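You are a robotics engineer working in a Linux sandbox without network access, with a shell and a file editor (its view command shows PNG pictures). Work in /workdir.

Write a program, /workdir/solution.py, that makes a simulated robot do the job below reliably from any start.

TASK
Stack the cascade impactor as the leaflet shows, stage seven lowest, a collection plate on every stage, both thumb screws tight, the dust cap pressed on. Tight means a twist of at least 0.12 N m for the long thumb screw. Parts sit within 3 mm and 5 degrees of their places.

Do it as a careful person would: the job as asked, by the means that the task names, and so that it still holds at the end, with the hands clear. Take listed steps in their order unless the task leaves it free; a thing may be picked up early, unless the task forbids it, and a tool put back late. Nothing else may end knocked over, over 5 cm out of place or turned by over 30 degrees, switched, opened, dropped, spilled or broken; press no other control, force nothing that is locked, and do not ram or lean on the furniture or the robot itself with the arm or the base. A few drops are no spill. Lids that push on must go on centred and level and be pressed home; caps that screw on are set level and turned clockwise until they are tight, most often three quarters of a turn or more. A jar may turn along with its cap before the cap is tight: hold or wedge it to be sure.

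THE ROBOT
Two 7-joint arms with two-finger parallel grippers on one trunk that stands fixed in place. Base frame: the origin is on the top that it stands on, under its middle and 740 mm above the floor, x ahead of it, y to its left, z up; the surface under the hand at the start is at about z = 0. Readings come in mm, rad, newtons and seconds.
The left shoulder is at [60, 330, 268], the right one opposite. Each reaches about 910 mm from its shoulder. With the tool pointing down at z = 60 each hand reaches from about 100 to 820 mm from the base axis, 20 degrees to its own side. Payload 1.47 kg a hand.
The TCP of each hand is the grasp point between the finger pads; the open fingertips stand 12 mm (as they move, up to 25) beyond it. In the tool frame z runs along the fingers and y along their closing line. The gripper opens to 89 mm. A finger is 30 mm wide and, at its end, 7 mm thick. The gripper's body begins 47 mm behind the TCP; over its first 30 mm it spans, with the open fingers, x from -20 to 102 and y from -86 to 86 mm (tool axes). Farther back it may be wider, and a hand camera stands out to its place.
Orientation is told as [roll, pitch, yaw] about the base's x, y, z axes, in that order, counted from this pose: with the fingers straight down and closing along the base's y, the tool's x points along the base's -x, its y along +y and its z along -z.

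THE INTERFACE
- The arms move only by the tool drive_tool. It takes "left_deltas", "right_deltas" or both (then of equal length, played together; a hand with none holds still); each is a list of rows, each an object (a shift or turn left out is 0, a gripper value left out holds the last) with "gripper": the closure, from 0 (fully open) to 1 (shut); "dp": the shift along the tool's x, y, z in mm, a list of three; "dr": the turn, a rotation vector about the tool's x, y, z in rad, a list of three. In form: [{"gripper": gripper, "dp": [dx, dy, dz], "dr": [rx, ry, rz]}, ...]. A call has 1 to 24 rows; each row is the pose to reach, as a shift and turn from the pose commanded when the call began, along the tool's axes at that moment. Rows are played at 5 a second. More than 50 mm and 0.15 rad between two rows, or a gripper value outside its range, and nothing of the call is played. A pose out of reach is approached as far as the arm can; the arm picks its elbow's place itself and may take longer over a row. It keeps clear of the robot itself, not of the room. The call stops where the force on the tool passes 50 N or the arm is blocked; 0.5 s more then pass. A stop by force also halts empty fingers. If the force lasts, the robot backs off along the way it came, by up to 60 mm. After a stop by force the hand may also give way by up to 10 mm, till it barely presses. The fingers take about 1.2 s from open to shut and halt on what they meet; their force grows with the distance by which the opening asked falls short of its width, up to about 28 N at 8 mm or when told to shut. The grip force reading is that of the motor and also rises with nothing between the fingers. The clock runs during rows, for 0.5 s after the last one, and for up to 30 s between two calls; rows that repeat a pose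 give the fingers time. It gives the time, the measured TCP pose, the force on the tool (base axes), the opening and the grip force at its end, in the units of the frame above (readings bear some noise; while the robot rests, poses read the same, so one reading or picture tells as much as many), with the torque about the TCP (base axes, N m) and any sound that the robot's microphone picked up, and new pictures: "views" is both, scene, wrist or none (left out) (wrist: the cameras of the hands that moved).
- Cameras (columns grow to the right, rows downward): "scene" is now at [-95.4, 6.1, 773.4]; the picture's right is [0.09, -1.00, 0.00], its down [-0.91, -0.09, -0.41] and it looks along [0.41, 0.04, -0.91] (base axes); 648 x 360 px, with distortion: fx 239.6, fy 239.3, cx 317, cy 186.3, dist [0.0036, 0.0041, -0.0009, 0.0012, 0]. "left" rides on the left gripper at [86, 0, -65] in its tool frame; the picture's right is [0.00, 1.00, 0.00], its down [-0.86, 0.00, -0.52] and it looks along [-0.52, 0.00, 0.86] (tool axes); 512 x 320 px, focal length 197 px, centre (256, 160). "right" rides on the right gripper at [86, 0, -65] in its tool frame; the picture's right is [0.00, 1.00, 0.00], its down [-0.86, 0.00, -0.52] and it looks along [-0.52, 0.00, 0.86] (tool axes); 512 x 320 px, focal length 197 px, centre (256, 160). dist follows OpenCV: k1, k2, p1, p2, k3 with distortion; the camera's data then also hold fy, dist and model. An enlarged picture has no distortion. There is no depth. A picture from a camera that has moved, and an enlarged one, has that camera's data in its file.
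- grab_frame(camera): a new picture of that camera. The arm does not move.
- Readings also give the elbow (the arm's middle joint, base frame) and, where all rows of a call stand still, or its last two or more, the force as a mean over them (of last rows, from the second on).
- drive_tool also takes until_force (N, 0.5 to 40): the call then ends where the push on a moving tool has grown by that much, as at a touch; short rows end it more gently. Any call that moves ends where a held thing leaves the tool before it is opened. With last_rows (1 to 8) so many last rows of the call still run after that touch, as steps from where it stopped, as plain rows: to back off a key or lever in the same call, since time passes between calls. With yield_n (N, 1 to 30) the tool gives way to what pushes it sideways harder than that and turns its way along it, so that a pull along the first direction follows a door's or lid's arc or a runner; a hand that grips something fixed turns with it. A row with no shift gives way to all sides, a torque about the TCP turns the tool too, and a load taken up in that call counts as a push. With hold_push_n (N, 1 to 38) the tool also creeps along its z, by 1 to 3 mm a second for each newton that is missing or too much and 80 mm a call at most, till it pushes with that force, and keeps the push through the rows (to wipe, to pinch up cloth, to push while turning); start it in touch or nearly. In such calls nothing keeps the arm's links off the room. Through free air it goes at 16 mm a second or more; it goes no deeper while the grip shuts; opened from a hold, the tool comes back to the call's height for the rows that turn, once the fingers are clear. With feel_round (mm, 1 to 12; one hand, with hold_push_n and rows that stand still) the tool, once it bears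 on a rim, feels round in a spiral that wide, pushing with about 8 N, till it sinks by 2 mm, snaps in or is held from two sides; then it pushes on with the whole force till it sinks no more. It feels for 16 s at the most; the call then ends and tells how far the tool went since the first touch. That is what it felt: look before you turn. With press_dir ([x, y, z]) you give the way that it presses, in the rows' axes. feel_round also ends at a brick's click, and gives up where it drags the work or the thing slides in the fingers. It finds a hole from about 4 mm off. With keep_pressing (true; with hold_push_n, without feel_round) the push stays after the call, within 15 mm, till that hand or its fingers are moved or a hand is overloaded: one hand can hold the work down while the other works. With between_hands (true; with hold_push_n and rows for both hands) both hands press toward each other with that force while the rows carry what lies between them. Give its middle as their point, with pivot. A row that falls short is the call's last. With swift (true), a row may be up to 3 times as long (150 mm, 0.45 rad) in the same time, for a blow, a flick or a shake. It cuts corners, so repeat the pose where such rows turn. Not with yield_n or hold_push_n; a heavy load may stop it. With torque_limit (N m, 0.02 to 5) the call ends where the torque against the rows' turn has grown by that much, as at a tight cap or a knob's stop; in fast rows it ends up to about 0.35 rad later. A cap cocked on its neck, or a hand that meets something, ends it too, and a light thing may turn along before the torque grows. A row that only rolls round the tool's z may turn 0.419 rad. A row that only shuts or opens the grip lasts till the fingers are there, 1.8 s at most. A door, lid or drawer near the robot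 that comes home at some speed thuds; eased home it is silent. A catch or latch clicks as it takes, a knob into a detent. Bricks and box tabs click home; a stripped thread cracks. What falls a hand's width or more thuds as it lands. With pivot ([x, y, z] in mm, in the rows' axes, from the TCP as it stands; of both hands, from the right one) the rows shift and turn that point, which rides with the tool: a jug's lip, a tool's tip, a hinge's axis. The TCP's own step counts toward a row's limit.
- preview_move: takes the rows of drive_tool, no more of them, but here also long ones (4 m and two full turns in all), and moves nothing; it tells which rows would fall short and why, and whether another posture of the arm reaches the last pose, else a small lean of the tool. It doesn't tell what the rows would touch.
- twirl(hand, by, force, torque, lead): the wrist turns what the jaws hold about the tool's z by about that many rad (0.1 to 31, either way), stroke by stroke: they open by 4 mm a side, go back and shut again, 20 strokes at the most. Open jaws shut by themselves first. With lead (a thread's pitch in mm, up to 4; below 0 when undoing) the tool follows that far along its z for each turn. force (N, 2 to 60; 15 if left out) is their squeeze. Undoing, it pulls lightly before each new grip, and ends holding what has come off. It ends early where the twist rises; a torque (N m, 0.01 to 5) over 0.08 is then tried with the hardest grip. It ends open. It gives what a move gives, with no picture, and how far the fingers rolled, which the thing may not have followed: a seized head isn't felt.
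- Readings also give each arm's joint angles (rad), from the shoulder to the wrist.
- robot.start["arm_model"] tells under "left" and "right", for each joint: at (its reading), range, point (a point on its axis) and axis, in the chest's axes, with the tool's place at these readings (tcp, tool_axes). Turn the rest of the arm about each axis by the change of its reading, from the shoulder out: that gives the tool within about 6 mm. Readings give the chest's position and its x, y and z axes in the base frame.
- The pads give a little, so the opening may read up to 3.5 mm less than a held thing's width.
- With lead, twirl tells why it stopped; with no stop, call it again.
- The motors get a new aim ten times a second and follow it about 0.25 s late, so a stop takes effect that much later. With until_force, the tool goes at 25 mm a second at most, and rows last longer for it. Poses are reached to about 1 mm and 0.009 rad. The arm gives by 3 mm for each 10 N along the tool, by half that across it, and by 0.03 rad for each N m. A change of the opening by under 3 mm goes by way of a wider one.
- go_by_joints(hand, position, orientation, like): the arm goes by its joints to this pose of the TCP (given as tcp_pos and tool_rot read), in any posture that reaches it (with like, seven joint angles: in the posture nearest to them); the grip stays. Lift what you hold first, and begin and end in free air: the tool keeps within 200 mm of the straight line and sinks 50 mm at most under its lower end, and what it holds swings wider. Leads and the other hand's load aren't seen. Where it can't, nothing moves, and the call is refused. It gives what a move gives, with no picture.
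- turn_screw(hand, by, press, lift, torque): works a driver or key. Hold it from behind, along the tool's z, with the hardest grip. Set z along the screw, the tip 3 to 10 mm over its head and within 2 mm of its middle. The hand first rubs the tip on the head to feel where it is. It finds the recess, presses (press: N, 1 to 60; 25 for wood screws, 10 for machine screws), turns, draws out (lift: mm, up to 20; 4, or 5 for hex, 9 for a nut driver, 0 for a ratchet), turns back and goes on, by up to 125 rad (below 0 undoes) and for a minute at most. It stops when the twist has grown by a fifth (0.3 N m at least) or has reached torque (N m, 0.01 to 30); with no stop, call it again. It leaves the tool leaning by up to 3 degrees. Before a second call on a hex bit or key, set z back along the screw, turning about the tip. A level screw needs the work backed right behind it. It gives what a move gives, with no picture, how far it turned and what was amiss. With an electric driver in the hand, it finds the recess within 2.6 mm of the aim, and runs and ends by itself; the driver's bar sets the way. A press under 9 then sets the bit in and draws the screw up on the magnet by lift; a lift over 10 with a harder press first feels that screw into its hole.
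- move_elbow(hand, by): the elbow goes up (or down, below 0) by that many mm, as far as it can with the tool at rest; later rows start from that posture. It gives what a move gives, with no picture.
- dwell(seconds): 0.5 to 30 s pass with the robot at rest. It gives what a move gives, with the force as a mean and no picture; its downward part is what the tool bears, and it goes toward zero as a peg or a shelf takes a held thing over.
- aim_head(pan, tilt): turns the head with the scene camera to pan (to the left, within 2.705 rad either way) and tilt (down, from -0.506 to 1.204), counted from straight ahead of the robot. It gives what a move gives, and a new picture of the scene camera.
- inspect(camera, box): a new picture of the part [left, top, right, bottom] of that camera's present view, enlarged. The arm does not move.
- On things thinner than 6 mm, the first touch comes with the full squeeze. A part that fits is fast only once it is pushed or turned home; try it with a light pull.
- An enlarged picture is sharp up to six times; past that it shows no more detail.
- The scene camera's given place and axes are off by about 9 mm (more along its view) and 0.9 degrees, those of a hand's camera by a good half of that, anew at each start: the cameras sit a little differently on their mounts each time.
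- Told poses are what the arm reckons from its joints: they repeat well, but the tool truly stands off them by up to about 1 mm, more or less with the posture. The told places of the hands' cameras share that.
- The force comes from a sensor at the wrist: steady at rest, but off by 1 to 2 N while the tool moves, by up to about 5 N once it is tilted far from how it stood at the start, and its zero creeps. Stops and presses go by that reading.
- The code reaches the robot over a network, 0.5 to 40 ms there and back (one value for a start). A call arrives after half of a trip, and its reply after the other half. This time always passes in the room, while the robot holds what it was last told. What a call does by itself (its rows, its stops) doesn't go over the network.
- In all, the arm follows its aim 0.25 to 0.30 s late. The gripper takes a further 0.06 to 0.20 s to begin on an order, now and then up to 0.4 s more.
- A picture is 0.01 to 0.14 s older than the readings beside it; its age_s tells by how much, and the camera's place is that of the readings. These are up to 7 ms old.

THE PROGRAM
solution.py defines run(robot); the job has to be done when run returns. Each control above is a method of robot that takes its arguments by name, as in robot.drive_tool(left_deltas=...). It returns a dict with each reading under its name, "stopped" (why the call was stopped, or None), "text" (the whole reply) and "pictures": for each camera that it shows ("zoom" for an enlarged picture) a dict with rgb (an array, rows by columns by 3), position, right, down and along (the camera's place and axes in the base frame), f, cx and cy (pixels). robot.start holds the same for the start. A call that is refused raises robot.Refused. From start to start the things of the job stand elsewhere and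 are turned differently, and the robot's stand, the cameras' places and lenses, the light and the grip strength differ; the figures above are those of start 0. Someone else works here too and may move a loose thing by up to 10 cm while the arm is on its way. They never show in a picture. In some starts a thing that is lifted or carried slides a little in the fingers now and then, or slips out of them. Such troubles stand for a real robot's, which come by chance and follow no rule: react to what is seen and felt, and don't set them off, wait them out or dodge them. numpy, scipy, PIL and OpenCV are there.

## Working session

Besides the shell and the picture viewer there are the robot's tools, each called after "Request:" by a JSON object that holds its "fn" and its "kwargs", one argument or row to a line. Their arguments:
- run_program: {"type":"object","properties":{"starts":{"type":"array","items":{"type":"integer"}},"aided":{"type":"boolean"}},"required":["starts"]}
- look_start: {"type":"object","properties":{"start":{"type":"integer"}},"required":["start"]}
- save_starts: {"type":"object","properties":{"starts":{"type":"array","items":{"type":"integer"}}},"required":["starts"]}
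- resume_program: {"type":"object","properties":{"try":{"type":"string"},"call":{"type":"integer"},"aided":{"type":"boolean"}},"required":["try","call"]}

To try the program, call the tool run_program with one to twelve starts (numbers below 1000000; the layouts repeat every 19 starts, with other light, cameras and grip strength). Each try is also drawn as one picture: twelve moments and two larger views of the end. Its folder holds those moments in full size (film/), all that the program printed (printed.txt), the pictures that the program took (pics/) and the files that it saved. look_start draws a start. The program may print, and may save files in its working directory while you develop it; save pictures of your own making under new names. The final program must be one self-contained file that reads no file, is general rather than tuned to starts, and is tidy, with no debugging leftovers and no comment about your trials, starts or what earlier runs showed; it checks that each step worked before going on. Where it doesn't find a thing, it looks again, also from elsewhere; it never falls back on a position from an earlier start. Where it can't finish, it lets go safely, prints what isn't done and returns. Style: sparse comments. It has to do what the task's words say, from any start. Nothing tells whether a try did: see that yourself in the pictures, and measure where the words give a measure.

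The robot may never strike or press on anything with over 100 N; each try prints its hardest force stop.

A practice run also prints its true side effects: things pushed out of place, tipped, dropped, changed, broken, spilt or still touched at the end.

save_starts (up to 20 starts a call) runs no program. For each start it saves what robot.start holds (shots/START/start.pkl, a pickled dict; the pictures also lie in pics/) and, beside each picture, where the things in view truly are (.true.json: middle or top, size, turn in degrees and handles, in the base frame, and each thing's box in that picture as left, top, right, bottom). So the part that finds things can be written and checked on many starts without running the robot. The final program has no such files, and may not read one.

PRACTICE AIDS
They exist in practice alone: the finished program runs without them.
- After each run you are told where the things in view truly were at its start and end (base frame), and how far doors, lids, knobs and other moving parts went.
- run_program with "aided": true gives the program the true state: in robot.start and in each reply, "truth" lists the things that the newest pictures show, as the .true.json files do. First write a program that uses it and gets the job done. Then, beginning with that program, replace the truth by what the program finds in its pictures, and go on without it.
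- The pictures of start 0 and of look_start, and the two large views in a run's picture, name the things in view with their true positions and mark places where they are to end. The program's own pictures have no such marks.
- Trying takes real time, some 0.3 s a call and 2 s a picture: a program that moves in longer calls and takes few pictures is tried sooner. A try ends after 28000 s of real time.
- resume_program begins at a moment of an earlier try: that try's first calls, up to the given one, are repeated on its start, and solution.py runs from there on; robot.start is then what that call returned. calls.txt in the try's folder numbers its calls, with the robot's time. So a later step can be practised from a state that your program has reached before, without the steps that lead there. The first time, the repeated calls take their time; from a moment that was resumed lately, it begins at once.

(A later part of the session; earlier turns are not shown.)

Request:
{"fn": "run_program", "kwargs": {
  "starts": [233,234,235,236,237,238,239,240,241,243,245,246]
}}

```text
start 233: the program ran to its end; ended at 1449 s after 969 calls; force stops 0; side effects: none; picture: runs/040_start233/film.png
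truly, at the start (base frame, mm): impactor base middle [202.0, -53.0, 38.0], turned -93.0 degrees; backup filter middle [380.0, -108.0, 5.0], turned -163.0 degrees; black jet stage middle [295.0, 215.0, 11.0], turned 28.0 degrees; collection plate middle [94.0, -209.0, 5.0], turned 149.0 degrees; purple jet stage middle [196.0, 253.0, 11.0], turned -74.0 degrees; blue jet stage middle [171.0, 390.0, 11.0], turned 21.0 degrees; collection plate middle [358.0, -351.0, 5.0], turned -127.0 degrees; green jet stage middle [418.0, 103.0, 11.0], turned 90.0 degrees; collection plate middle [212.0, -252.0, 5.0], turned -108.0 degrees; yellow jet stage middle [91.0, 147.0, 11.0], turned -155.0 degrees; collection plate middle [58.0, -122.0, 5.0], turned -96.0 degrees; orange jet stage middle [384.0, 280.0, 11.0], turned 87.0 degrees; collection plate middle [254.0, -394.0, 5.0], turned 167.0 degrees; red jet stage middle [225.0, 100.0, 11.0], turned -80.0 degrees; collection plate middle [190.0, -331.0, 5.0], turned 3.0 degrees; inlet cone middle [503.0, 130.0, 31.0], turned 43.0 degrees
truly, at the end (base frame, mm): impactor base middle [202.0, -53.0, 38.0], turned -93.0 degrees; black jet stage middle [200.0, -53.0, 45.0], turned 8.0 degrees; purple jet stage middle [200.0, -53.0, 63.0], turned -179.0 degrees; blue jet stage middle [200.0, -53.0, 81.0], turned -80.0 degrees; green jet stage middle [200.0, -53.0, 99.0], turned 73.0 degrees; yellow jet stage middle [200.0, -53.0, 117.0], turned -141.0 degrees; orange jet stage middle [200.0, -53.0, 135.0], turned 26.0 degrees; red jet stage middle [200.0, -52.0, 153.0], turned -50.0 degrees; inlet cone middle [199.0, -52.0, 191.0], turned 43.0 degrees; clamp yoke middle [200.0, -53.0, 197.0], turned 86.0 degrees; long thumb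 screw middle [196.0, -113.0, 143.0], turned 62.0 degrees; long thumb screw middle [203.0, 7.0, 143.0], turned 108.0 degrees; dust cap middle [199.0, -52.0, 220.0], turned 73.0 degrees; leaflet middle [560.0, -158.0, 133.0], turned -86.0 degrees
purple stage: the purple stage has slipped out
blue stage: the blue stage has slipped out
The impactor is assembled.
cpu 231

start 234: the program ran to its end; ended at 1195 s after 871 calls; force stops 0; side effects: none; picture: runs/040_start234/film.png
truly, at the start (base frame, mm): impactor base middle [338.0, -305.0, 38.0], turned -51.0 degrees; backup filter middle [677.0, -371.0, 5.0], turned -177.0 degrees; black jet stage middle [199.0, -87.0, 11.0], turned -45.0 degrees; collection plate middle [426.0, -72.0, 5.0], turned -39.0 degrees; purple jet stage middle [200.0, -187.0, 11.0], turned 53.0 degrees; collection plate middle [480.0, -391.0, 5.0], turned 148.0 degrees; blue jet stage middle [185.0, 74.0, 11.0], turned -20.0 degrees; collection plate middle [463.0, -470.0, 5.0], turned 116.0 degrees; green jet stage middle [371.0, -124.0, 11.0], turned -153.0 degrees; collection plate middle [250.0, -472.0, 5.0], turned -98.0 degrees; yellow jet stage middle [0.0, -144.0, 11.0], turned 117.0 degrees; collection plate middle [556.0, -353.0, 5.0], turned -66.0 degrees; orange jet stage middle [106.0, -34.0, 11.0], turned -106.0 degrees; collection plate middle [672.0, -491.0, 5.0], turned 19.0 degrees; red jet stage middle [198.0, -376.0, 11.0], turned -88.0 degrees; collection plate middle [340.0, -514.0, 5.0], turned 172.0 degrees
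truly, at the end (base frame, mm): impactor base middle [338.0, -305.0, 38.0], turned -52.0 degrees; black jet stage middle [336.0, -307.0, 45.0], turned -76.0 degrees; purple jet stage middle [337.0, -308.0, 63.0], turned 52.0 degrees; blue jet stage middle [337.0, -308.0, 81.0], turned -35.0 degrees; green jet stage middle [337.0, -308.0, 99.0], turned 174.0 degrees; yellow jet stage middle [337.0, -308.0, 117.0], turned 37.0 degrees; orange jet stage middle [337.0, -308.0, 135.0], turned 178.0 degrees; red jet stage middle [337.0, -309.0, 153.0], turned -73.0 degrees; inlet cone middle [337.0, -308.0, 191.0], turned -32.0 degrees; clamp yoke middle [336.0, -308.0, 197.0], turned -52.0 degrees; long thumb screw middle [299.0, -260.0, 143.0], turned 21.0 degrees; long thumb screw middle [373.0, -354.0, 143.0], turned -40.0 degrees; dust cap middle [337.0, -309.0, 220.0], turned -170.0 degrees; leaflet middle [641.0, -63.0, 133.0], turned -49.0 degrees
orange stage: the orange stage has slipped out
The impactor is assembled.
cpu 173

start 235: the program ran to its end; ended at 1140 s after 828 calls; force stops 0; side effects: none; picture: runs/040_start235/film.png
truly, at the start (base frame, mm): impactor base middle [313.0, 238.0, 38.0], turned -135.0 degrees; backup filter middle [216.0, 323.0, 5.0], turned -38.0 degrees; black jet stage middle [281.0, 403.0, 11.0], turned -147.0 degrees; collection plate middle [172.0, 132.0, 5.0], turned -57.0 degrees; purple jet stage middle [451.0, 118.0, 11.0], turned -19.0 degrees; collection plate middle [289.0, 56.0, 5.0], turned 121.0 degrees; blue jet stage middle [480.0, 504.0, 11.0], turned -129.0 degrees; collection plate middle [254.0, -37.0, 5.0], turned -158.0 degrees; green jet stage middle [688.0, 463.0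, 11.0], turned -39.0 degrees; collection plate middle [57.0, 173.0, 5.0], turned 108.0 degrees; yellow jet stage middle [592.0, 344.0, 11.0], turned -1.0 degrees; collection plate middle [100.0, -158.0, 5.0], turned 57.0 degrees; orange jet stage middle [570.0, 461.0, 11.0], turned 46.0 degrees; collection plate middle [-7.0, 208.0, 5.0], turned -40.0 degrees; red jet stage middle [491.0, 296.0, 11.0], turned -104.0 degrees; collection plate middle [529.0, 188.0, 5.0], turned -37.0 degrees
truly, at the end (base frame, mm): impactor base middle [313.0, 239.0, 38.0], turned -134.0 degrees; black jet stage middle [311.0, 241.0, 45.0], turned -161.0 degrees; purple jet stage middle [311.0, 241.0, 63.0], turned -17.0 degrees; blue jet stage middle [311.0, 241.0, 81.0], turned -158.0 degrees; green jet stage middle [311.0, 241.0, 99.0], turned -68.0 degrees; yellow jet stage middle [311.0, 241.0, 117.0], turned -15.0 degrees; orange jet stage middle [311.0, 241.0, 135.0], turned 17.0 degrees; red jet stage middle [311.0, 241.0, 153.0], turned -148.0 degrees; inlet cone middle [311.0, 241.0, 191.0], turned 18.0 degrees; clamp yoke middle [311.0, 241.0, 197.0], turned 46.0 degrees; long thumb screw middle [353.0, 284.0, 143.0], turned -77.0 degrees; long thumb screw middle [270.0, 197.0, 143.0], turned -96.0 degrees; dust cap middle [311.0, 241.0, 220.0], turned -103.0 degrees; screw stand middle [153.0, 29.0, 30.0], turned -51.0 degrees; leaflet middle [522.0, -115.0, 133.0], turned -123.0 degrees
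The impactor is assembled.
cpu 119

start 236: the program ran to its end; ended at 1366 s after 979 calls; force stops 0; side effects: none; picture: runs/040_start236/film.png
truly, at the start (base frame, mm): impactor base middle [175.0, 354.0, 38.0], turned 89.0 degrees; backup filter middle [178.0, 173.0, 5.0], turned 145.0 degrees; black jet stage middle [362.0, 683.0, 11.0], turned -96.0 degrees; collection plate middle [80.0, -61.0, 5.0], turned -153.0 degrees; purple jet stage middle [247.0, 530.0, 11.0], turned 108.0 degrees; collection plate middle [164.0, -23.0, 5.0], turned -27.0 degrees; blue jet stage middle [112.0, 650.0, 11.0], turned -129.0 degrees; collection plate middle [299.0, -126.0, 5.0], turned -120.0 degrees; green jet stage middle [360.0, 183.0, 11.0], turned 178.0 degrees; collection plate middle [77.0, -205.0, 5.0], turned 124.0 degrees; yellow jet stage middle [76.0, 543.0, 11.0], turned -60.0 degrees; collection plate middle [286.0, 6.0, 5.0], turned -54.0 degrees; orange jet stage middle [221.0, 676.0, 11.0], turned -78.0 degrees; collection plate middle [67.0, 183.0, 5.0], turned -170.0 degrees; red jet stage middle [252.0, 155.0, 11.0], turned 175.0 degrees; collection plate middle [355.0, 55.0, 5.0], turned 25.0 degrees
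truly, at the end (base frame, mm): impactor base middle [207.0, 332.0, 38.0], turned 87.0 degrees; black jet stage middle [210.0, 332.0, 45.0], turned 99.0 degrees; purple jet stage middle [210.0, 332.0, 63.0], turned -42.0 degrees; blue jet stage middle [210.0, 333.0, 81.0], turned 50.0 degrees; green jet stage middle [210.0, 332.0, 99.0], turned 164.0 degrees; yellow jet stage middle [210.0, 332.0, 117.0], turned -150.0 degrees; orange jet stage middle [210.0, 333.0, 135.0], turned -108.0 degrees; red jet stage middle [210.0, 332.0, 153.0], turned -111.0 degrees; inlet cone middle [210.0, 332.0, 191.0], turned 7.0 degrees; clamp yoke middle [209.0, 332.0, 197.0], turned -93.0 degrees; long thumb screw middle [213.0, 392.0, 143.0], turned -48.0 degrees; long thumb screw middle [206.0, 272.0, 143.0], turned 166.0 degrees; dust cap middle [210.0, 332.0, 219.0], turned 49.0 degrees; leaflet middle [580.0, 262.0, 133.0], turned -91.0 degrees
The impactor is assembled.
cpu 176

start 237: the program ran to its end; ended at 1111 s after 813 calls; force stops 0; side effects: none; picture: runs/040_start237/film.png
truly, at the start (base frame, mm): impactor base middle [226.0, 129.0, 38.0], turned -95.0 degrees; backup filter middle [297.0, -75.0, 5.0], turned 56.0 degrees; black jet stage middle [120.0, 120.0, 11.0], turned -95.0 degrees; collection plate middle [226.0, -105.0, 5.0], turned -67.0 degrees; purple jet stage middle [111.0, -23.0, 11.0], turned -124.0 degrees; collection plate middle [330.0, -222.0, 5.0], turned 99.0 degrees; blue jet stage middle [495.0, 323.0, 11.0], turned -95.0 degrees; collection plate middle [332.0, -313.0, 5.0], turned 179.0 degrees; green jet stage middle [385.0, 163.0, 11.0], turned 54.0 degrees; collection plate middle [297.0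, -150.0, 5.0], turned -99.0 degrees; yellow jet stage middle [315.0, 271.0, 11.0], turned -85.0 degrees; collection plate middle [128.0, -127.0, 5.0], turned 91.0 degrees; orange jet stage middle [307.0, 552.0, 11.0], turned 143.0 degrees; collection plate middle [161.0, -358.0, 5.0], turned 65.0 degrees; collection plate middle [391.0, 22.0, 5.0], turned 29.0 degrees; inlet cone middle [307.0, 373.0, 31.0], turned -49.0 degrees
truly, at the end (base frame, mm): impactor base middle [225.0, 129.0, 38.0], turned -95.0 degrees; black jet stage middle [223.0, 129.0, 45.0], turned 175.0 degrees; purple jet stage middle [223.0, 129.0, 63.0], turned -124.0 degrees; blue jet stage middle [223.0, 129.0, 81.0], turned 114.0 degrees; green jet stage middle [224.0, 129.0, 99.0], turned 38.0 degrees; yellow jet stage middle [224.0, 129.0, 117.0], turned -57.0 degrees; orange jet stage middle [224.0, 129.0, 135.0], turned 52.0 degrees; red jet stage middle [224.0, 129.0, 153.0], turned 39.0 degrees; inlet cone middle [223.0, 129.0, 191.0], turned -110.0 degrees; clamp yoke middle [223.0, 129.0, 197.0], turned 85.0 degrees; long thumb screw middle [217.0, 69.0, 143.0], turned -83.0 degrees; long thumb screw middle [228.0, 189.0, 143.0], turned -64.0 degrees; dust cap middle [223.0, 129.0, 220.0], turned 73.0 degrees; leaflet middle [575.0, 53.0, 133.0], turned -99.0 degrees
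The impactor is assembled.
cpu 132

start 238: the program ran to its end; ended at 1108 s after 797 calls; force stops 0; side effects: none; picture: runs/040_start238/film.png
truly, at the start (base frame, mm): impactor base middle [290.0, 271.0, 38.0], turned -108.0 degrees; backup filter middle [345.0, 87.0, 5.0], turned -26.0 degrees; black jet stage middle [688.0, 429.0, 11.0], turned -114.0 degrees; collection plate middle [505.0, 137.0, 5.0], turned 110.0 degrees; purple jet stage middle [325.0, 468.0, 11.0], turned -123.0 degrees; collection plate middle [289.0, 33.0, 5.0], turned -83.0 degrees; blue jet stage middle [518.0, 605.0, 11.0], turned -46.0 degrees; collection plate middle [-138.0, 59.0, 5.0], turned 5.0 degrees; green jet stage middle [550.0, 214.0, 11.0], turned 8.0 degrees; collection plate middle [245.0, 107.0, 5.0], turned 58.0 degrees; yellow jet stage middle [441.0, 524.0, 11.0], turned -35.0 degrees; collection plate middle [403.0, 45.0, 5.0], turned -83.0 degrees; orange jet stage middle [425.0, 377.0, 11.0], turned -76.0 degrees; collection plate middle [44.0, 132.0, 5.0], turned 126.0 degrees; red jet stage middle [525.0, 328.0, 11.0], turned 66.0 degrees; collection plate middle [291.0, -87.0, 5.0], turned -134.0 degrees
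truly, at the end (base frame, mm): impactor base middle [289.0, 271.0, 38.0], turned -108.0 degrees; black jet stage middle [287.0, 272.0, 45.0], turned -99.0 degrees; purple jet stage middle [287.0, 272.0, 63.0], turned -138.0 degrees; blue jet stage middle [287.0, 272.0, 81.0], turned -92.0 degrees; green jet stage middle [287.0, 272.0, 99.0], turned -26.0 degrees; yellow jet stage middle [288.0, 272.0, 117.0], turned -79.0 degrees; orange jet stage middle [287.0, 272.0, 135.0], turned -94.0 degrees; red jet stage middle [287.0, 272.0, 153.0], turned 50.0 degrees; inlet cone middle [287.0, 273.0, 191.0], turned 7.0 degrees; clamp yoke middle [286.0, 273.0, 197.0], turned -108.0 degrees; long thumb screw middle [306.0, 329.0, 143.0], turned -30.0 degrees; long thumb screw middle [268.0, 215.0, 143.0], turned -94.0 degrees; dust cap middle [287.0, 273.0, 219.0], turned -91.0 degrees
The impactor is assembled.
cpu 114

start 239: the program ran to its end; ended at 1033 s after 740 calls; force stops 0; side effects: none; picture: runs/040_start239/film.png
truly, at the start (base frame, mm): impactor base middle [322.0, 229.0, 38.0], turned -142.0 degrees; backup filter middle [134.0, 264.0, 5.0], turned 131.0 degrees; black jet stage middle [466.0, 532.0, 11.0], turned 74.0 degrees; collection plate middle [85.0, 149.0, 5.0], turned -168.0 degrees; purple jet stage middle [447.0, 420.0, 11.0], turned 39.0 degrees; collection plate middle [243.0, 297.0, 5.0], turned -28.0 degrees; blue jet stage middle [606.0, 255.0, 11.0], turned 163.0 degrees; collection plate middle [286.0, 56.0, 5.0], turned -122.0 degrees; green jet stage middle [474.0, 314.0, 11.0], turned -24.0 degrees; collection plate middle [356.0, -36.0, 5.0], turned -77.0 degrees; yellow jet stage middle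 [275.0, 391.0, 11.0], turned -127.0 degrees; collection plate middle [390.0, 36.0, 5.0], turned -94.0 degrees; orange jet stage middle [598.0, 491.0, 11.0], turned 7.0 degrees; collection plate middle [-48.0, 103.0, 5.0], turned -128.0 degrees; red jet stage middle [471.0, 121.0, 11.0], turned 117.0 degrees; collection plate middle [218.0, 100.0, 5.0], turned 22.0 degrees
truly, at the end (base frame, mm): impactor base middle [322.0, 230.0, 38.0], turned -142.0 degrees; black jet stage middle [321.0, 232.0, 45.0], turned 29.0 degrees; purple jet stage middle [321.0, 231.0, 63.0], turned 8.0 degrees; blue jet stage middle [321.0, 231.0, 81.0], turned 163.0 degrees; green jet stage middle [321.0, 231.0, 99.0], turned -70.0 degrees; yellow jet stage middle [321.0, 231.0, 117.0], turned -141.0 degrees; orange jet stage middle [321.0, 231.0, 135.0], turned -23.0 degrees; red jet stage middle [322.0, 231.0, 153.0], turned 101.0 degrees; inlet cone middle [321.0, 231.0, 191.0], turned 50.0 degrees; clamp yoke middle [321.0, 232.0, 197.0], turned -142.0 degrees; long thumb screw middle [368.0, 268.0, 143.0], turned -115.0 degrees; long thumb screw middle [273.0, 195.0, 143.0], turned -131.0 degrees; dust cap middle [321.0, 231.0, 219.0], turned -161.0 degrees
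The impactor is assembled.
cpu 126

start 240: the program ran to its end; ended at 1069 s after 763 calls; force stops 0; side effects: none; picture: runs/040_start240/film.png
truly, at the start (base frame, mm): impactor base middle [342.0, 209.0, 38.0], turned -157.0 degrees; backup filter middle [166.0, 211.0, 5.0], turned -57.0 degrees; black jet stage middle [250.0, 479.0, 11.0], turned -139.0 degrees; purple jet stage middle [263.0, 379.0, 11.0], turned -52.0 degrees; collection plate middle [134.0, 21.0, 5.0], turned -44.0 degrees; blue jet stage middle [524.0, 542.0, 11.0], turned 19.0 degrees; collection plate middle [-42.0, 126.0, 5.0], turned -68.0 degrees; green jet stage middle [614.0, 302.0, 11.0], turned -87.0 degrees; collection plate middle [528.0, 128.0, 5.0], turned -122.0 degrees; yellow jet stage middle [437.0, 351.0, 11.0], turned 133.0 degrees; collection plate middle [227.0, 74.0, 5.0], turned 82.0 degrees; orange jet stage middle [712.0, 261.0, 11.0], turned 113.0 degrees; collection plate middle [265.0, 1.0, 5.0], turned 97.0 degrees; red jet stage middle [429.0, 65.0, 11.0], turned 69.0 degrees; collection plate middle [132.0, 112.0, 5.0], turned -142.0 degrees; inlet cone middle [585.0, 421.0, 31.0], turned -172.0 degrees
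truly, at the end (base frame, mm): impactor base middle [341.0, 210.0, 38.0], turned -156.0 degrees; black jet stage middle [341.0, 212.0, 45.0], turned 161.0 degrees; purple jet stage middle [341.0, 213.0, 63.0], turned -37.0 degrees; blue jet stage middle [341.0, 213.0, 81.0], turned -41.0 degrees; green jet stage middle [341.0, 213.0, 99.0], turned -147.0 degrees; yellow jet stage middle [341.0, 213.0, 117.0], turned 89.0 degrees; orange jet stage middle [341.0, 212.0, 135.0], turned 24.0 degrees; red jet stage middle [341.0, 213.0, 153.0], turned 99.0 degrees; inlet cone middle [341.0, 213.0, 191.0], turned 143.0 degrees; clamp yoke middle [340.0, 212.0, 197.0], turned 24.0 degrees; long thumb screw middle [285.0, 188.0, 143.0], turned -103.0 degrees; long thumb screw middle [395.0, 236.0, 143.0], turned -92.0 degrees; dust cap middle [341.0, 212.0, 220.0], turned -103.0 degrees; leaflet middle [603.0, -13.0, 133.0], turned -132.0 degrees
The impactor is assembled.
cpu 125

start 241: the program ran to its end; ended at 1187 s after 903 calls; force stops 0; side effects: none; picture: runs/040_start241/film.png
truly, at the start (base frame, mm): impactor base middle [337.0, -226.0, 38.0], turned -47.0 degrees; backup filter middle [415.0, -42.0, 5.0], turned -138.0 degrees; black jet stage middle [210.0, -39.0, 11.0], turned -37.0 degrees; collection plate middle [250.0, -339.0, 5.0], turned 37.0 degrees; purple jet stage middle [468.0, -102.0, 11.0], turned -97.0 degrees; collection plate middle [468.0, -305.0, 5.0], turned 156.0 degrees; blue jet stage middle [284.0, 24.0, 11.0], turned 9.0 degrees; collection plate middle [656.0, -267.0, 5.0], turned -84.0 degrees; green jet stage middle [256.0, -110.0, 11.0], turned -46.0 degrees; collection plate middle [777.0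, -366.0, 5.0], turned -171.0 degrees; yellow jet stage middle [153.0, -245.0, 11.0], turned 172.0 degrees; collection plate middle [574.0, -426.0, 5.0], turned 154.0 degrees; orange jet stage middle [94.0, 112.0, 11.0], turned 35.0 degrees; collection plate middle [502.0, -502.0, 5.0], turned 14.0 degrees; red jet stage middle [99.0, -102.0, 11.0], turned 20.0 degrees; collection plate middle [506.0, -377.0, 5.0], turned -173.0 degrees
truly, at the end (base frame, mm): impactor base middle [333.0, -216.0, 38.0], turned -42.0 degrees; black jet stage middle [332.0, -218.0, 45.0], turned -2.0 degrees; purple jet stage middle [332.0, -218.0, 63.0], turned -32.0 degrees; blue jet stage middle [333.0, -218.0, 81.0], turned 15.0 degrees; green jet stage middle [333.0, -217.0, 99.0], turned -146.0 degrees; yellow jet stage middle [333.0, -217.0, 117.0], turned 116.0 degrees; orange jet stage middle [333.0, -217.0, 135.0], turned -4.0 degrees; red jet stage middle [333.0, -217.0, 153.0], turned 56.0 degrees; inlet cone middle [333.0, -217.0, 191.0], turned -81.0 degrees; clamp yoke middle [332.0, -218.0, 197.0], turned 138.0 degrees; long thumb screw middle [287.0, -178.0, 143.0], turned 61.0 degrees; long thumb screw middle [376.0, -258.0, 143.0], turned 76.0 degrees; dust cap middle [602.0, -322.0, 8.0], turned -119.0 degrees; leaflet middle [655.0, -19.0, 133.0], turned -36.0 degrees
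survey: the left camera could not be calibrated
survey: the left camera could not be calibrated
survey: the right camera could not be calibrated
tightening: the knob is not where it should be
tightening: the knob is not where it should be
tightening: the knob is not where it should be
tightening: the knob is not where it should be
tightening: the knob is not where it should be
tightening: the knob is not where it should be
Stopped: gave up after six attempts. Not done: tightening, cap, pressing the cap.
cpu 147

start 243: the program ran to its end; ended at 1524 s after 1030 calls; force stops 0; side effects: none; picture: runs/040_start243/film.png
truly, at the start (base frame, mm): impactor base middle [211.0, 52.0, 38.0], turned -89.0 degrees; black jet stage middle [376.0, 434.0, 11.0], turned -5.0 degrees; collection plate middle [165.0, -99.0, 5.0], turned -53.0 degrees; purple jet stage middle [70.0, 180.0, 11.0], turned -98.0 degrees; collection plate middle [337.0, -152.0, 5.0], turned 65.0 degrees; green jet stage middle [211.0, 516.0, 11.0], turned 170.0 degrees; collection plate middle [48.0, -178.0, 5.0], turned -78.0 degrees; yellow jet stage middle [287.0, 402.0, 11.0], turned 158.0 degrees; collection plate middle [246.0, -193.0, 5.0], turned 131.0 degrees; orange jet stage middle [251.0, 304.0, 11.0], turned 150.0 degrees; collection plate middle [419.0, -262.0, 5.0], turned -140.0 degrees; red jet stage middle [161.0, 237.0, 11.0], turned 162.0 degrees; collection plate middle [314.0, -59.0, 5.0], turned -1.0 degrees; inlet cone middle [387.0, 210.0, 31.0], turned -70.0 degrees; clamp yoke middle [383.0, 45.0, 6.0], turned -95.0 degrees; long thumb screw middle [197.0, -332.0, 86.0], turned -90.0 degrees
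truly, at the end (base frame, mm): impactor base middle [211.0, 52.0, 38.0], turned -89.0 degrees; black jet stage middle [209.0, 51.0, 45.0], turned -80.0 degrees; purple jet stage middle [209.0, 51.0, 63.0], turned -84.0 degrees; blue jet stage middle [209.0, 51.0, 81.0], turned -19.0 degrees; green jet stage middle [210.0, 50.0, 99.0], turned 117.0 degrees; yellow jet stage middle [210.0, 50.0, 117.0], turned 83.0 degrees; orange jet stage middle [210.0, 51.0, 135.0], turned 162.0 degrees; red jet stage middle [210.0, 51.0, 153.0], turned -123.0 degrees; inlet cone middle [210.0, 51.0, 191.0], turned -52.0 degrees; clamp yoke middle [210.0, 51.0, 197.0], turned -89.0 degrees; long thumb screw middle [210.0, -8.0, 143.0], turned 51.0 degrees; long thumb screw middle [208.0, 112.0, 143.0], turned -30.0 degrees; dust cap middle [210.0, 51.0, 219.0], turned -64.0 degrees
green stage: the green stage has slipped out
yoke: the yoke has slipped out
The impactor is assembled.
cpu 255

start 245: the program ran to its end; ended at 1578 s after 1123 calls; force stops 0; side effects: none; picture: runs/040_start245/film.png
truly, at the start (base frame, mm): impactor base middle [183.0, 309.0, 38.0], turned -97.0 degrees; backup filter middle [221.0, 38.0, 5.0], turned 33.0 degrees; black jet stage middle [39.0, 662.0, 11.0], turned -118.0 degrees; collection plate middle [322.0, 165.0, 5.0], turned 106.0 degrees; purple jet stage middle [54.0, 199.0, 11.0], turned 175.0 degrees; collection plate middle [335.0, 82.0, 5.0], turned -98.0 degrees; blue jet stage middle [195.0, 611.0, 11.0], turned 142.0 degrees; collection plate middle [376.0, -24.0, 5.0], turned 95.0 degrees; green jet stage middle [347.0, 286.0, 11.0], turned 85.0 degrees; collection plate middle [130.0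, 174.0, 5.0], turned -59.0 degrees; yellow jet stage middle [21.0, 446.0, 11.0], turned -172.0 degrees; collection plate middle [414.0, 205.0, 5.0], turned 7.0 degrees; orange jet stage middle [313.0, 711.0, 11.0], turned 43.0 degrees; collection plate middle [219.0, 155.0, 5.0], turned 1.0 degrees; red jet stage middle [201.0, 482.0, 11.0], turned -42.0 degrees; collection plate middle [7.0, 92.0, 5.0], turned -13.0 degrees
truly, at the end (base frame, mm): impactor base middle [215.0, 298.0, 38.0], turned -99.0 degrees; black jet stage middle [213.0, 298.0, 45.0], turned 106.0 degrees; purple jet stage middle [214.0, 299.0, 63.0], turned -37.0 degrees; blue jet stage middle [214.0, 299.0, 81.0], turned 34.0 degrees; green jet stage middle [214.0, 299.0, 99.0], turned 68.0 degrees; yellow jet stage middle [215.0, 299.0, 117.0], turned 65.0 degrees; orange jet stage middle [215.0, 298.0, 135.0], turned -19.0 degrees; red jet stage middle [214.0, 298.0, 153.0], turned -58.0 degrees; inlet cone middle [214.0, 298.0, 191.0], turned -170.0 degrees; clamp yoke middle [213.0, 298.0, 197.0], turned -99.0 degrees; long thumb screw middle [204.0, 239.0, 143.0], turned -6.0 degrees; long thumb screw middle [222.0, 357.0, 143.0], turned -34.0 degrees; dust cap middle [214.0, 298.0, 220.0], turned -98.0 degrees; leaflet middle [561.0, 261.0, 133.0], turned -93.0 degrees
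plate: no hand gets at the plate
The impactor is assembled.
cpu 288

start 246: the program ran to its end; ended at 1246 s after 895 calls; force stops 0; side effects: none; picture: runs/040_start246/film.png
truly, at the start (base frame, mm): impactor base middle [355.0, -316.0, 38.0], turned -52.0 degrees; backup filter middle [444.0, -444.0, 5.0], turned 23.0 degrees; black jet stage middle [176.0, -249.0, 11.0], turned -88.0 degrees; collection plate middle [194.0, -359.0, 5.0], turned 134.0 degrees; purple jet stage middle [104.0, 109.0, 11.0], turned -64.0 degrees; collection plate middle [280.0, -486.0, 5.0], turned 117.0 degrees; blue jet stage middle [215.0, -82.0, 11.0], turned 156.0 degrees; collection plate middle [551.0, -447.0, 5.0], turned 113.0 degrees; green jet stage middle [118.0, -129.0, 11.0], turned 6.0 degrees; collection plate middle [541.0, -226.0, 5.0], turned 141.0 degrees; yellow jet stage middle [340.0, -99.0, 11.0], turned 131.0 degrees; collection plate middle [377.0, -502.0, 5.0], turned -177.0 degrees; orange jet stage middle [317.0, 30.0, 11.0], turned -62.0 degrees; collection plate middle [614.0, -361.0, 5.0], turned -73.0 degrees; red jet stage middle [479.0, -151.0, 11.0], turned 31.0 degrees; collection plate middle [482.0, -515.0, 5.0], turned -137.0 degrees
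truly, at the end (base frame, mm): impactor base middle [354.0, -315.0, 38.0], turned -52.0 degrees; black jet stage middle [353.0, -317.0, 45.0], turned -170.0 degrees; collection plate middle [354.0, -317.0, 167.0], turned 76.0 degrees; purple jet stage middle [353.0, -317.0, 63.0], turned -153.0 degrees; blue jet stage middle [354.0, -317.0, 81.0], turned 97.0 degrees; green jet stage middle [354.0, -318.0, 99.0], turned -69.0 degrees; yellow jet stage middle [354.0, -318.0, 117.0], turned 87.0 degrees; orange jet stage middle [354.0, -318.0, 135.0], turned -106.0 degrees; red jet stage middle [354.0, -318.0, 153.0], turned -12.0 degrees; inlet cone middle [353.0, -318.0, 191.0], turned 79.0 degrees; clamp yoke middle [353.0, -317.0, 197.0], turned -52.0 degrees; long thumb screw middle [316.0, -270.0, 143.0], turned 8.0 degrees; long thumb screw middle [389.0, -364.0, 143.0], turned -47.0 degrees; dust cap middle [353.0, -318.0, 220.0], turned 143.0 degrees; leaflet middle [620.0, -41.0, 133.0], turned -50.0 degrees
plate: the plate has slipped out
red stage: the red stage has slipped out
The impactor is assembled.
cpu 165
```

```bash
cd /workdir; ls runs | tail -15; grep -n -i -E "calib|knob|locate|review|posts|tighten" runs/040_start241/debug.txt | cut -c1-220 | head -100
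```

```text
037_start232
038_start222
039_start220
040_start233
040_start234
040_start235
040_start236
040_start237
040_start238
040_start239
040_start240
040_start241
040_start243
040_start245
040_start246
1:29 calib left blue stage 4 [-2.71 -6.63 -1.21] [-1.72  9.19  4.49] [283.51  24.36  22.01] [-0.2  -0.59 -0.38  0.21  0.67 -0.05  0.37  0.67  0.02 -0.39 -0.79  0.37]
2:29 TROUBLE survey the left camera could not be calibrated
3:44 calib left black stage 4 [-2.29 -7.56 -1.84] [-4.78  7.34  3.88] [210.27 -38.25  22.01] [-0.21 -0.53  0.08  0.21  0.58 -0.29  0.34  0.58  0.08 -0.35 -0.66  0.13]
4:44 TROUBLE survey the left camera could not be calibrated
7:64 calib left red stage 6 [-2.52 -5.99 -1.36] [1.38 7.89 5.58] [  99.37 -101.43   22.01] [-0.42  0.11 -0.36  0.18  0.05  0.08 -0.32  0.64 -0.15  0.77 -0.57 -0.05  1.21 -0.72 -0.03 -1.83  0.41  0.23]
9:81 calib right blue stage 6 [ 2.6   6.47 -4.64] [-0.42  3.79  0.31] [282.71  24.62  21.97] [-1.07 -1.14 -0.39  0.14 -1.16 -0.3   0.01 11.22  0.55 -7.83  2.88  0.21  0.95 -0.26 -0.28  1.99 -0.16  0.27]
10:81 TROUBLE survey the right camera could not be calibrated
12:88 review [ 307.39 -230.58   34.  ] [ 321.6  -227.89   32.5 ] -0.82 -0.87 0.04
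13:89 review [ 307.39 -230.58   34.  ] [ 335.61 -226.81   34.16] -0.82 -0.83 0.58
15:106 calib right black stage 6 [ 2.99  6.72 -4.27] [-1.6   0.53 -1.18] [209.38 -38.7   21.97] [ 0.22 -0.6   0.35  0.01 -0.98 -0.06 -0.44  3.69 -0.01 -2.43 -0.14 -0.71  0.17 -0.59  0.3   2.96  2.18  0.02]
23:125 locate [ 334.92 -226.52   34.  ] [ 0.54 -0.11  0.41] 0.0 0.38
26:132 locate [ 335.46 -226.63   36.41] [ 0.32 -0.82 -0.19] 0.0 0.44
32:147 locate [ 335.46 -226.63   34.  ] [-0.08  0.05  0.31] 0.0 0.45
35:155 locate [ 335.38 -226.58   34.31] [-0.08 -0.28 -0.18] 0.0 0.46
43:179 locate [ 335.29 -226.85   52.  ] [ 0.17 -0.35  0.13] 0.0 0.44
46:186 locate [ 335.46 -227.21   54.13] [ 0.47 -1.17  1.07] 0.0 0.58
52:201 locate [ 335.29 -226.85   52.  ] [ 0.16 -0.46  0.26] 0.0 0.4
55:211 locate [ 335.46 -227.31   52.26] [ 0.1   1.25 -0.2 ] 0.0 0.51
63:240 locate [ 335.56 -226.06   70.  ] [-0.55 -1.3  -0.13] 0.0 0.57
66:253 locate [ 335.01 -227.36   71.87] [ 0.35 -0.07  0.43] 0.0 0.6
72:269 locate [ 335.56 -226.06   70.  ] [-0.02 -0.24  0.05] 0.0 0.39
75:276 locate [ 335.54 -226.3    70.05] [-0.04 -1.11  0.35] 0.0 0.51
81:291 locate [ 335.5  -227.42   88.  ] [-0.87 -0.87 -0.05] 0.0 0.59
84:298 locate [ 334.62 -228.28   89.95] [0.4  0.41 0.46] 0.0 0.59
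90:313 locate [ 335.5  -227.42   88.  ] [-1.05 -0.91 -0.34] 0.0 0.46
93:320 locate [ 334.45 -228.33   87.66] [0.78 0.9  0.37] 0.0 0.55
101:343 locate [ 335.23 -227.43  106.  ] [0.12 0.29 0.23] 0.0 0.59
104:350 locate [ 335.35 -227.14  108.23] [0.3  0.63 0.23] 0.0 0.59
113:370 locate [ 335.23 -227.43  106.  ] [0.94 1.46 0.27] 0.0 0.36
116:386 locate [ 336.18 -225.97  106.27] [-0.66 -0.32 -0.12] 0.0 0.56
122:401 locate [ 335.52 -226.29  124.  ] [-1.09 -0.66 -0.26] 0.0 0.61
125:408 locate [ 334.42 -226.95  125.74] [-0.    0.6   0.29] 0.0 0.56
131:424 locate [ 335.52 -226.29  124.  ] [-0.88 -1.06 -0.08] 0.0 0.49
134:431 locate [ 334.64 -227.35  123.92] [0.29 0.73 0.17] 0.0 0.59
142:451 locate [ 334.92 -226.62  142.  ] [ 0.24  0.21 -0.09] 0.0 0.62
145:458 locate [ 335.16 -226.41  143.91] [0.23 0.55 0.69] 0.0 0.56
153:477 locate [ 334.92 -226.62  142.  ] [1.27 1.03 0.31] 0.0 0.38
156:487 locate [ 336.19 -225.59  142.31] [-0.07 -0.49 -0.28] 0.0 0.51
167:522 locate [ 336.12 -226.09  160.  ] [-1.16 -1.   -0.13] 0.0 0.58
170:530 locate [ 334.95 -227.09  161.87] [0.04 0.22 0.7 ] 0.0 0.59
182:567 locate [ 336.12 -226.09  160.  ] [-1.21 -0.95  0.11] 0.0 0.46
185:576 locate [ 334.91 -227.04  160.11] [0.96 0.88 1.05] 0.0 0.6
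196:615 locate [ 335.86 -226.15  160.  ] [-0.68 -0.62  0.49] 0.0 0.56
197:616 locate [ 335.38 -226.58    0.  ] [-1.33 -0.46 -0.41] 0.01 0.38
200:624 locate [ 335.19 -226.77  192.  ] [-0.14 -1.2  -0.31] -0.0 0.64
213:665 locate [ 334.04 -227.04    0.  ] [-1.14 -0.56 -1.29] 0.01 0.28
214:666 knob right [ 375.41 -271.58   71.84] [-0.49  0.23  0.84] 0.61 [ 1.44 -0.24]
216:672 knob right [ 373.9  -271.05   71.66] [-1.51  0.54 -0.17] 0.49 [-0.07  0.3 ]
217:678 knob right [ 371.9  -273.57   71.21] [-2.   -2.52  0.44] 0.49 [-2.07 -2.22]
219:686 knob right [ 370.77 -275.29   70.13] [-1.13 -1.72 -0.19] 0.49 [-3.2  -3.94]
221:693 knob right [ 370.28 -277.27   69.24] [-0.49 -1.98  0.  ] 0.52 [-3.69 -5.92]
222:701 knob right [ 368.69 -279.73   68.24] [-1.59 -2.47 -0.1 ] 0.57 [-5.28 -8.39]
223:707 knob right [ 366.62 -281.41   67.47] [-2.07 -1.68  0.12] 0.58 [ -7.36 -10.06]
224:711 knob right [ 364.64 -284.13   66.68] [-1.98 -2.72  0.1 ] 0.6 [ -9.33 -12.78]
225:719 knob right [ 362.73 -285.64   65.79] [-1.91 -1.51  0.  ] 0.59 [-11.24 -14.29]
245:762 locate [ 332.9 -227.6    0. ] [7.09 0.13 1.5 ] 0.09 0.13
246:763 knob right [ 302.12 -184.88   71.86] [2.61 0.62 0.86] 0.5 [10.28 -1.02]
248:769 knob right [ 300.78 -184.42   71.31] [-1.33  0.47 -0.56] 0.41 [ 8.95 -0.55]
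250:775 knob right [ 292.22 -184.96   71.03] [-8.56 -0.54  0.62] 0.4 [ 0.39 -1.1 ]
251:782 knob right [ 291.04 -182.56   69.68] [-1.18  2.4  -0.46] 0.47 [-0.79  1.31]
252:787 knob right [ 290.3  -181.44   69.36] [-0.74  1.12  0.57] 0.47 [-1.53  2.42]
253:792 knob right [ 288.39 -182.12   68.59] [-1.91 -0.68  0.12] 0.46 [-3.44  1.74]
254:797 knob right [ 287.42 -181.24   68.08] [-0.97  0.88  0.39] 0.47 [-4.41  2.63]
255:804 knob right [ 286.65 -180.22   67.02] [-0.77  1.02 -0.17] 0.49 [-5.18  3.64]
256:809 knob right [ 285.66 -178.97   66.67] [-0.99  1.25  0.54] 0.48 [-6.17  4.9 ]
260:817 locate [ 332.9 -227.6    0. ] [-1.05  5.61 -1.5 ] 0.08 0.23
261:818 knob right [ 286.44 -178.37   66.67] [0.78 0.59 0.  ] 0.56 [-0.91  3.39]
263:824 knob right [ 284.85 -177.92   65.87] [-1.59  0.45 -0.79] 0.47 [-2.5   3.84]
268:837 locate [ 331.85 -222.      0.  ] [-2.11  3.37 -1.5 ] 0.01 0.28
269:838 knob right [ 365.1  -281.5    70.34] [2.37 4.14 4.74] 0.1 [ -9.36 -22.86]
271:840 TROUBLE tightening the knob is not where it should be
272:845 review [ 335.19 -226.77  222.  ] [ 331.98 -217.53  223.5 ] -0.73 -0.73 0.69
273:849 locate [ 326.52 -209.4     0.  ] [-0.13 -6.86 -1.5 ] -0.0 0.1
274:850 knob right [ 366.01 -281.87   71.16] [ 6.35 -5.54  5.56] 0.09 [ -5.31 -32.56]
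276:852 TROUBLE tightening the knob is not where it should be
277:857 review [ 331.98 -217.53  222.  ] [ 332.13 -217.51  223.5 ] -0.73 -0.74 0.69
278:861 locate [ 326.52 -209.4     0.  ] [-0.21 -6.79 -1.5 ] -0.0 0.1
279:862 knob right [ 361.39 -282.74   59.6 ] [ 1.73 -6.41 -6.  ] 0.09 [ -9.93 -33.44]
281:864 TROUBLE tightening the knob is not where it should be
282:869 review [ 331.98 -217.53  222.  ] [ 331.86 -217.59  223.5 ] -0.73 -0.74 0.69
283:873 locate [ 326.52 -209.4     0.  ] [-0.13 -6.86 -1.5 ] -0.0 0.1
284:874 knob right [ 365.15 -284.75   63.02] [ 5.49 -8.42 -2.58] 0.09 [ -6.18 -35.44]
286:876 TROUBLE tightening the knob is not where it should be
287:881 review [ 331.98 -217.53  222.  ] [ 331.96 -217.54  223.5 ] -0.73 -0.74 0.69
288:885 locate [ 326.52 -209.4     0.  ] [-0.44 -6.59 -1.5 ] -0.0 0.09
289:886 knob right [ 361.07 -282.3    59.89] [ 1.41 -5.96 -5.71] 0.09 [-10.25 -32.99]
291:888 TROUBLE tightening the knob is not where it should be
292:893 review [ 331.98 -217.53  222.  ] [ 331.87 -217.61  223.5 ] -0.73 -0.74 0.67
293:897 locate [ 326.52 -209.4     0.  ] [-0.19 -6.81 -1.5 ] -0.0 0.1
294:898 knob right [ 362.  -282.3   61.7] [ 2.34 -5.97 -3.9 ] 0.09 [ -9.33 -33.  ]
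296:900 TROUBLE tightening the knob is not where it should be
```

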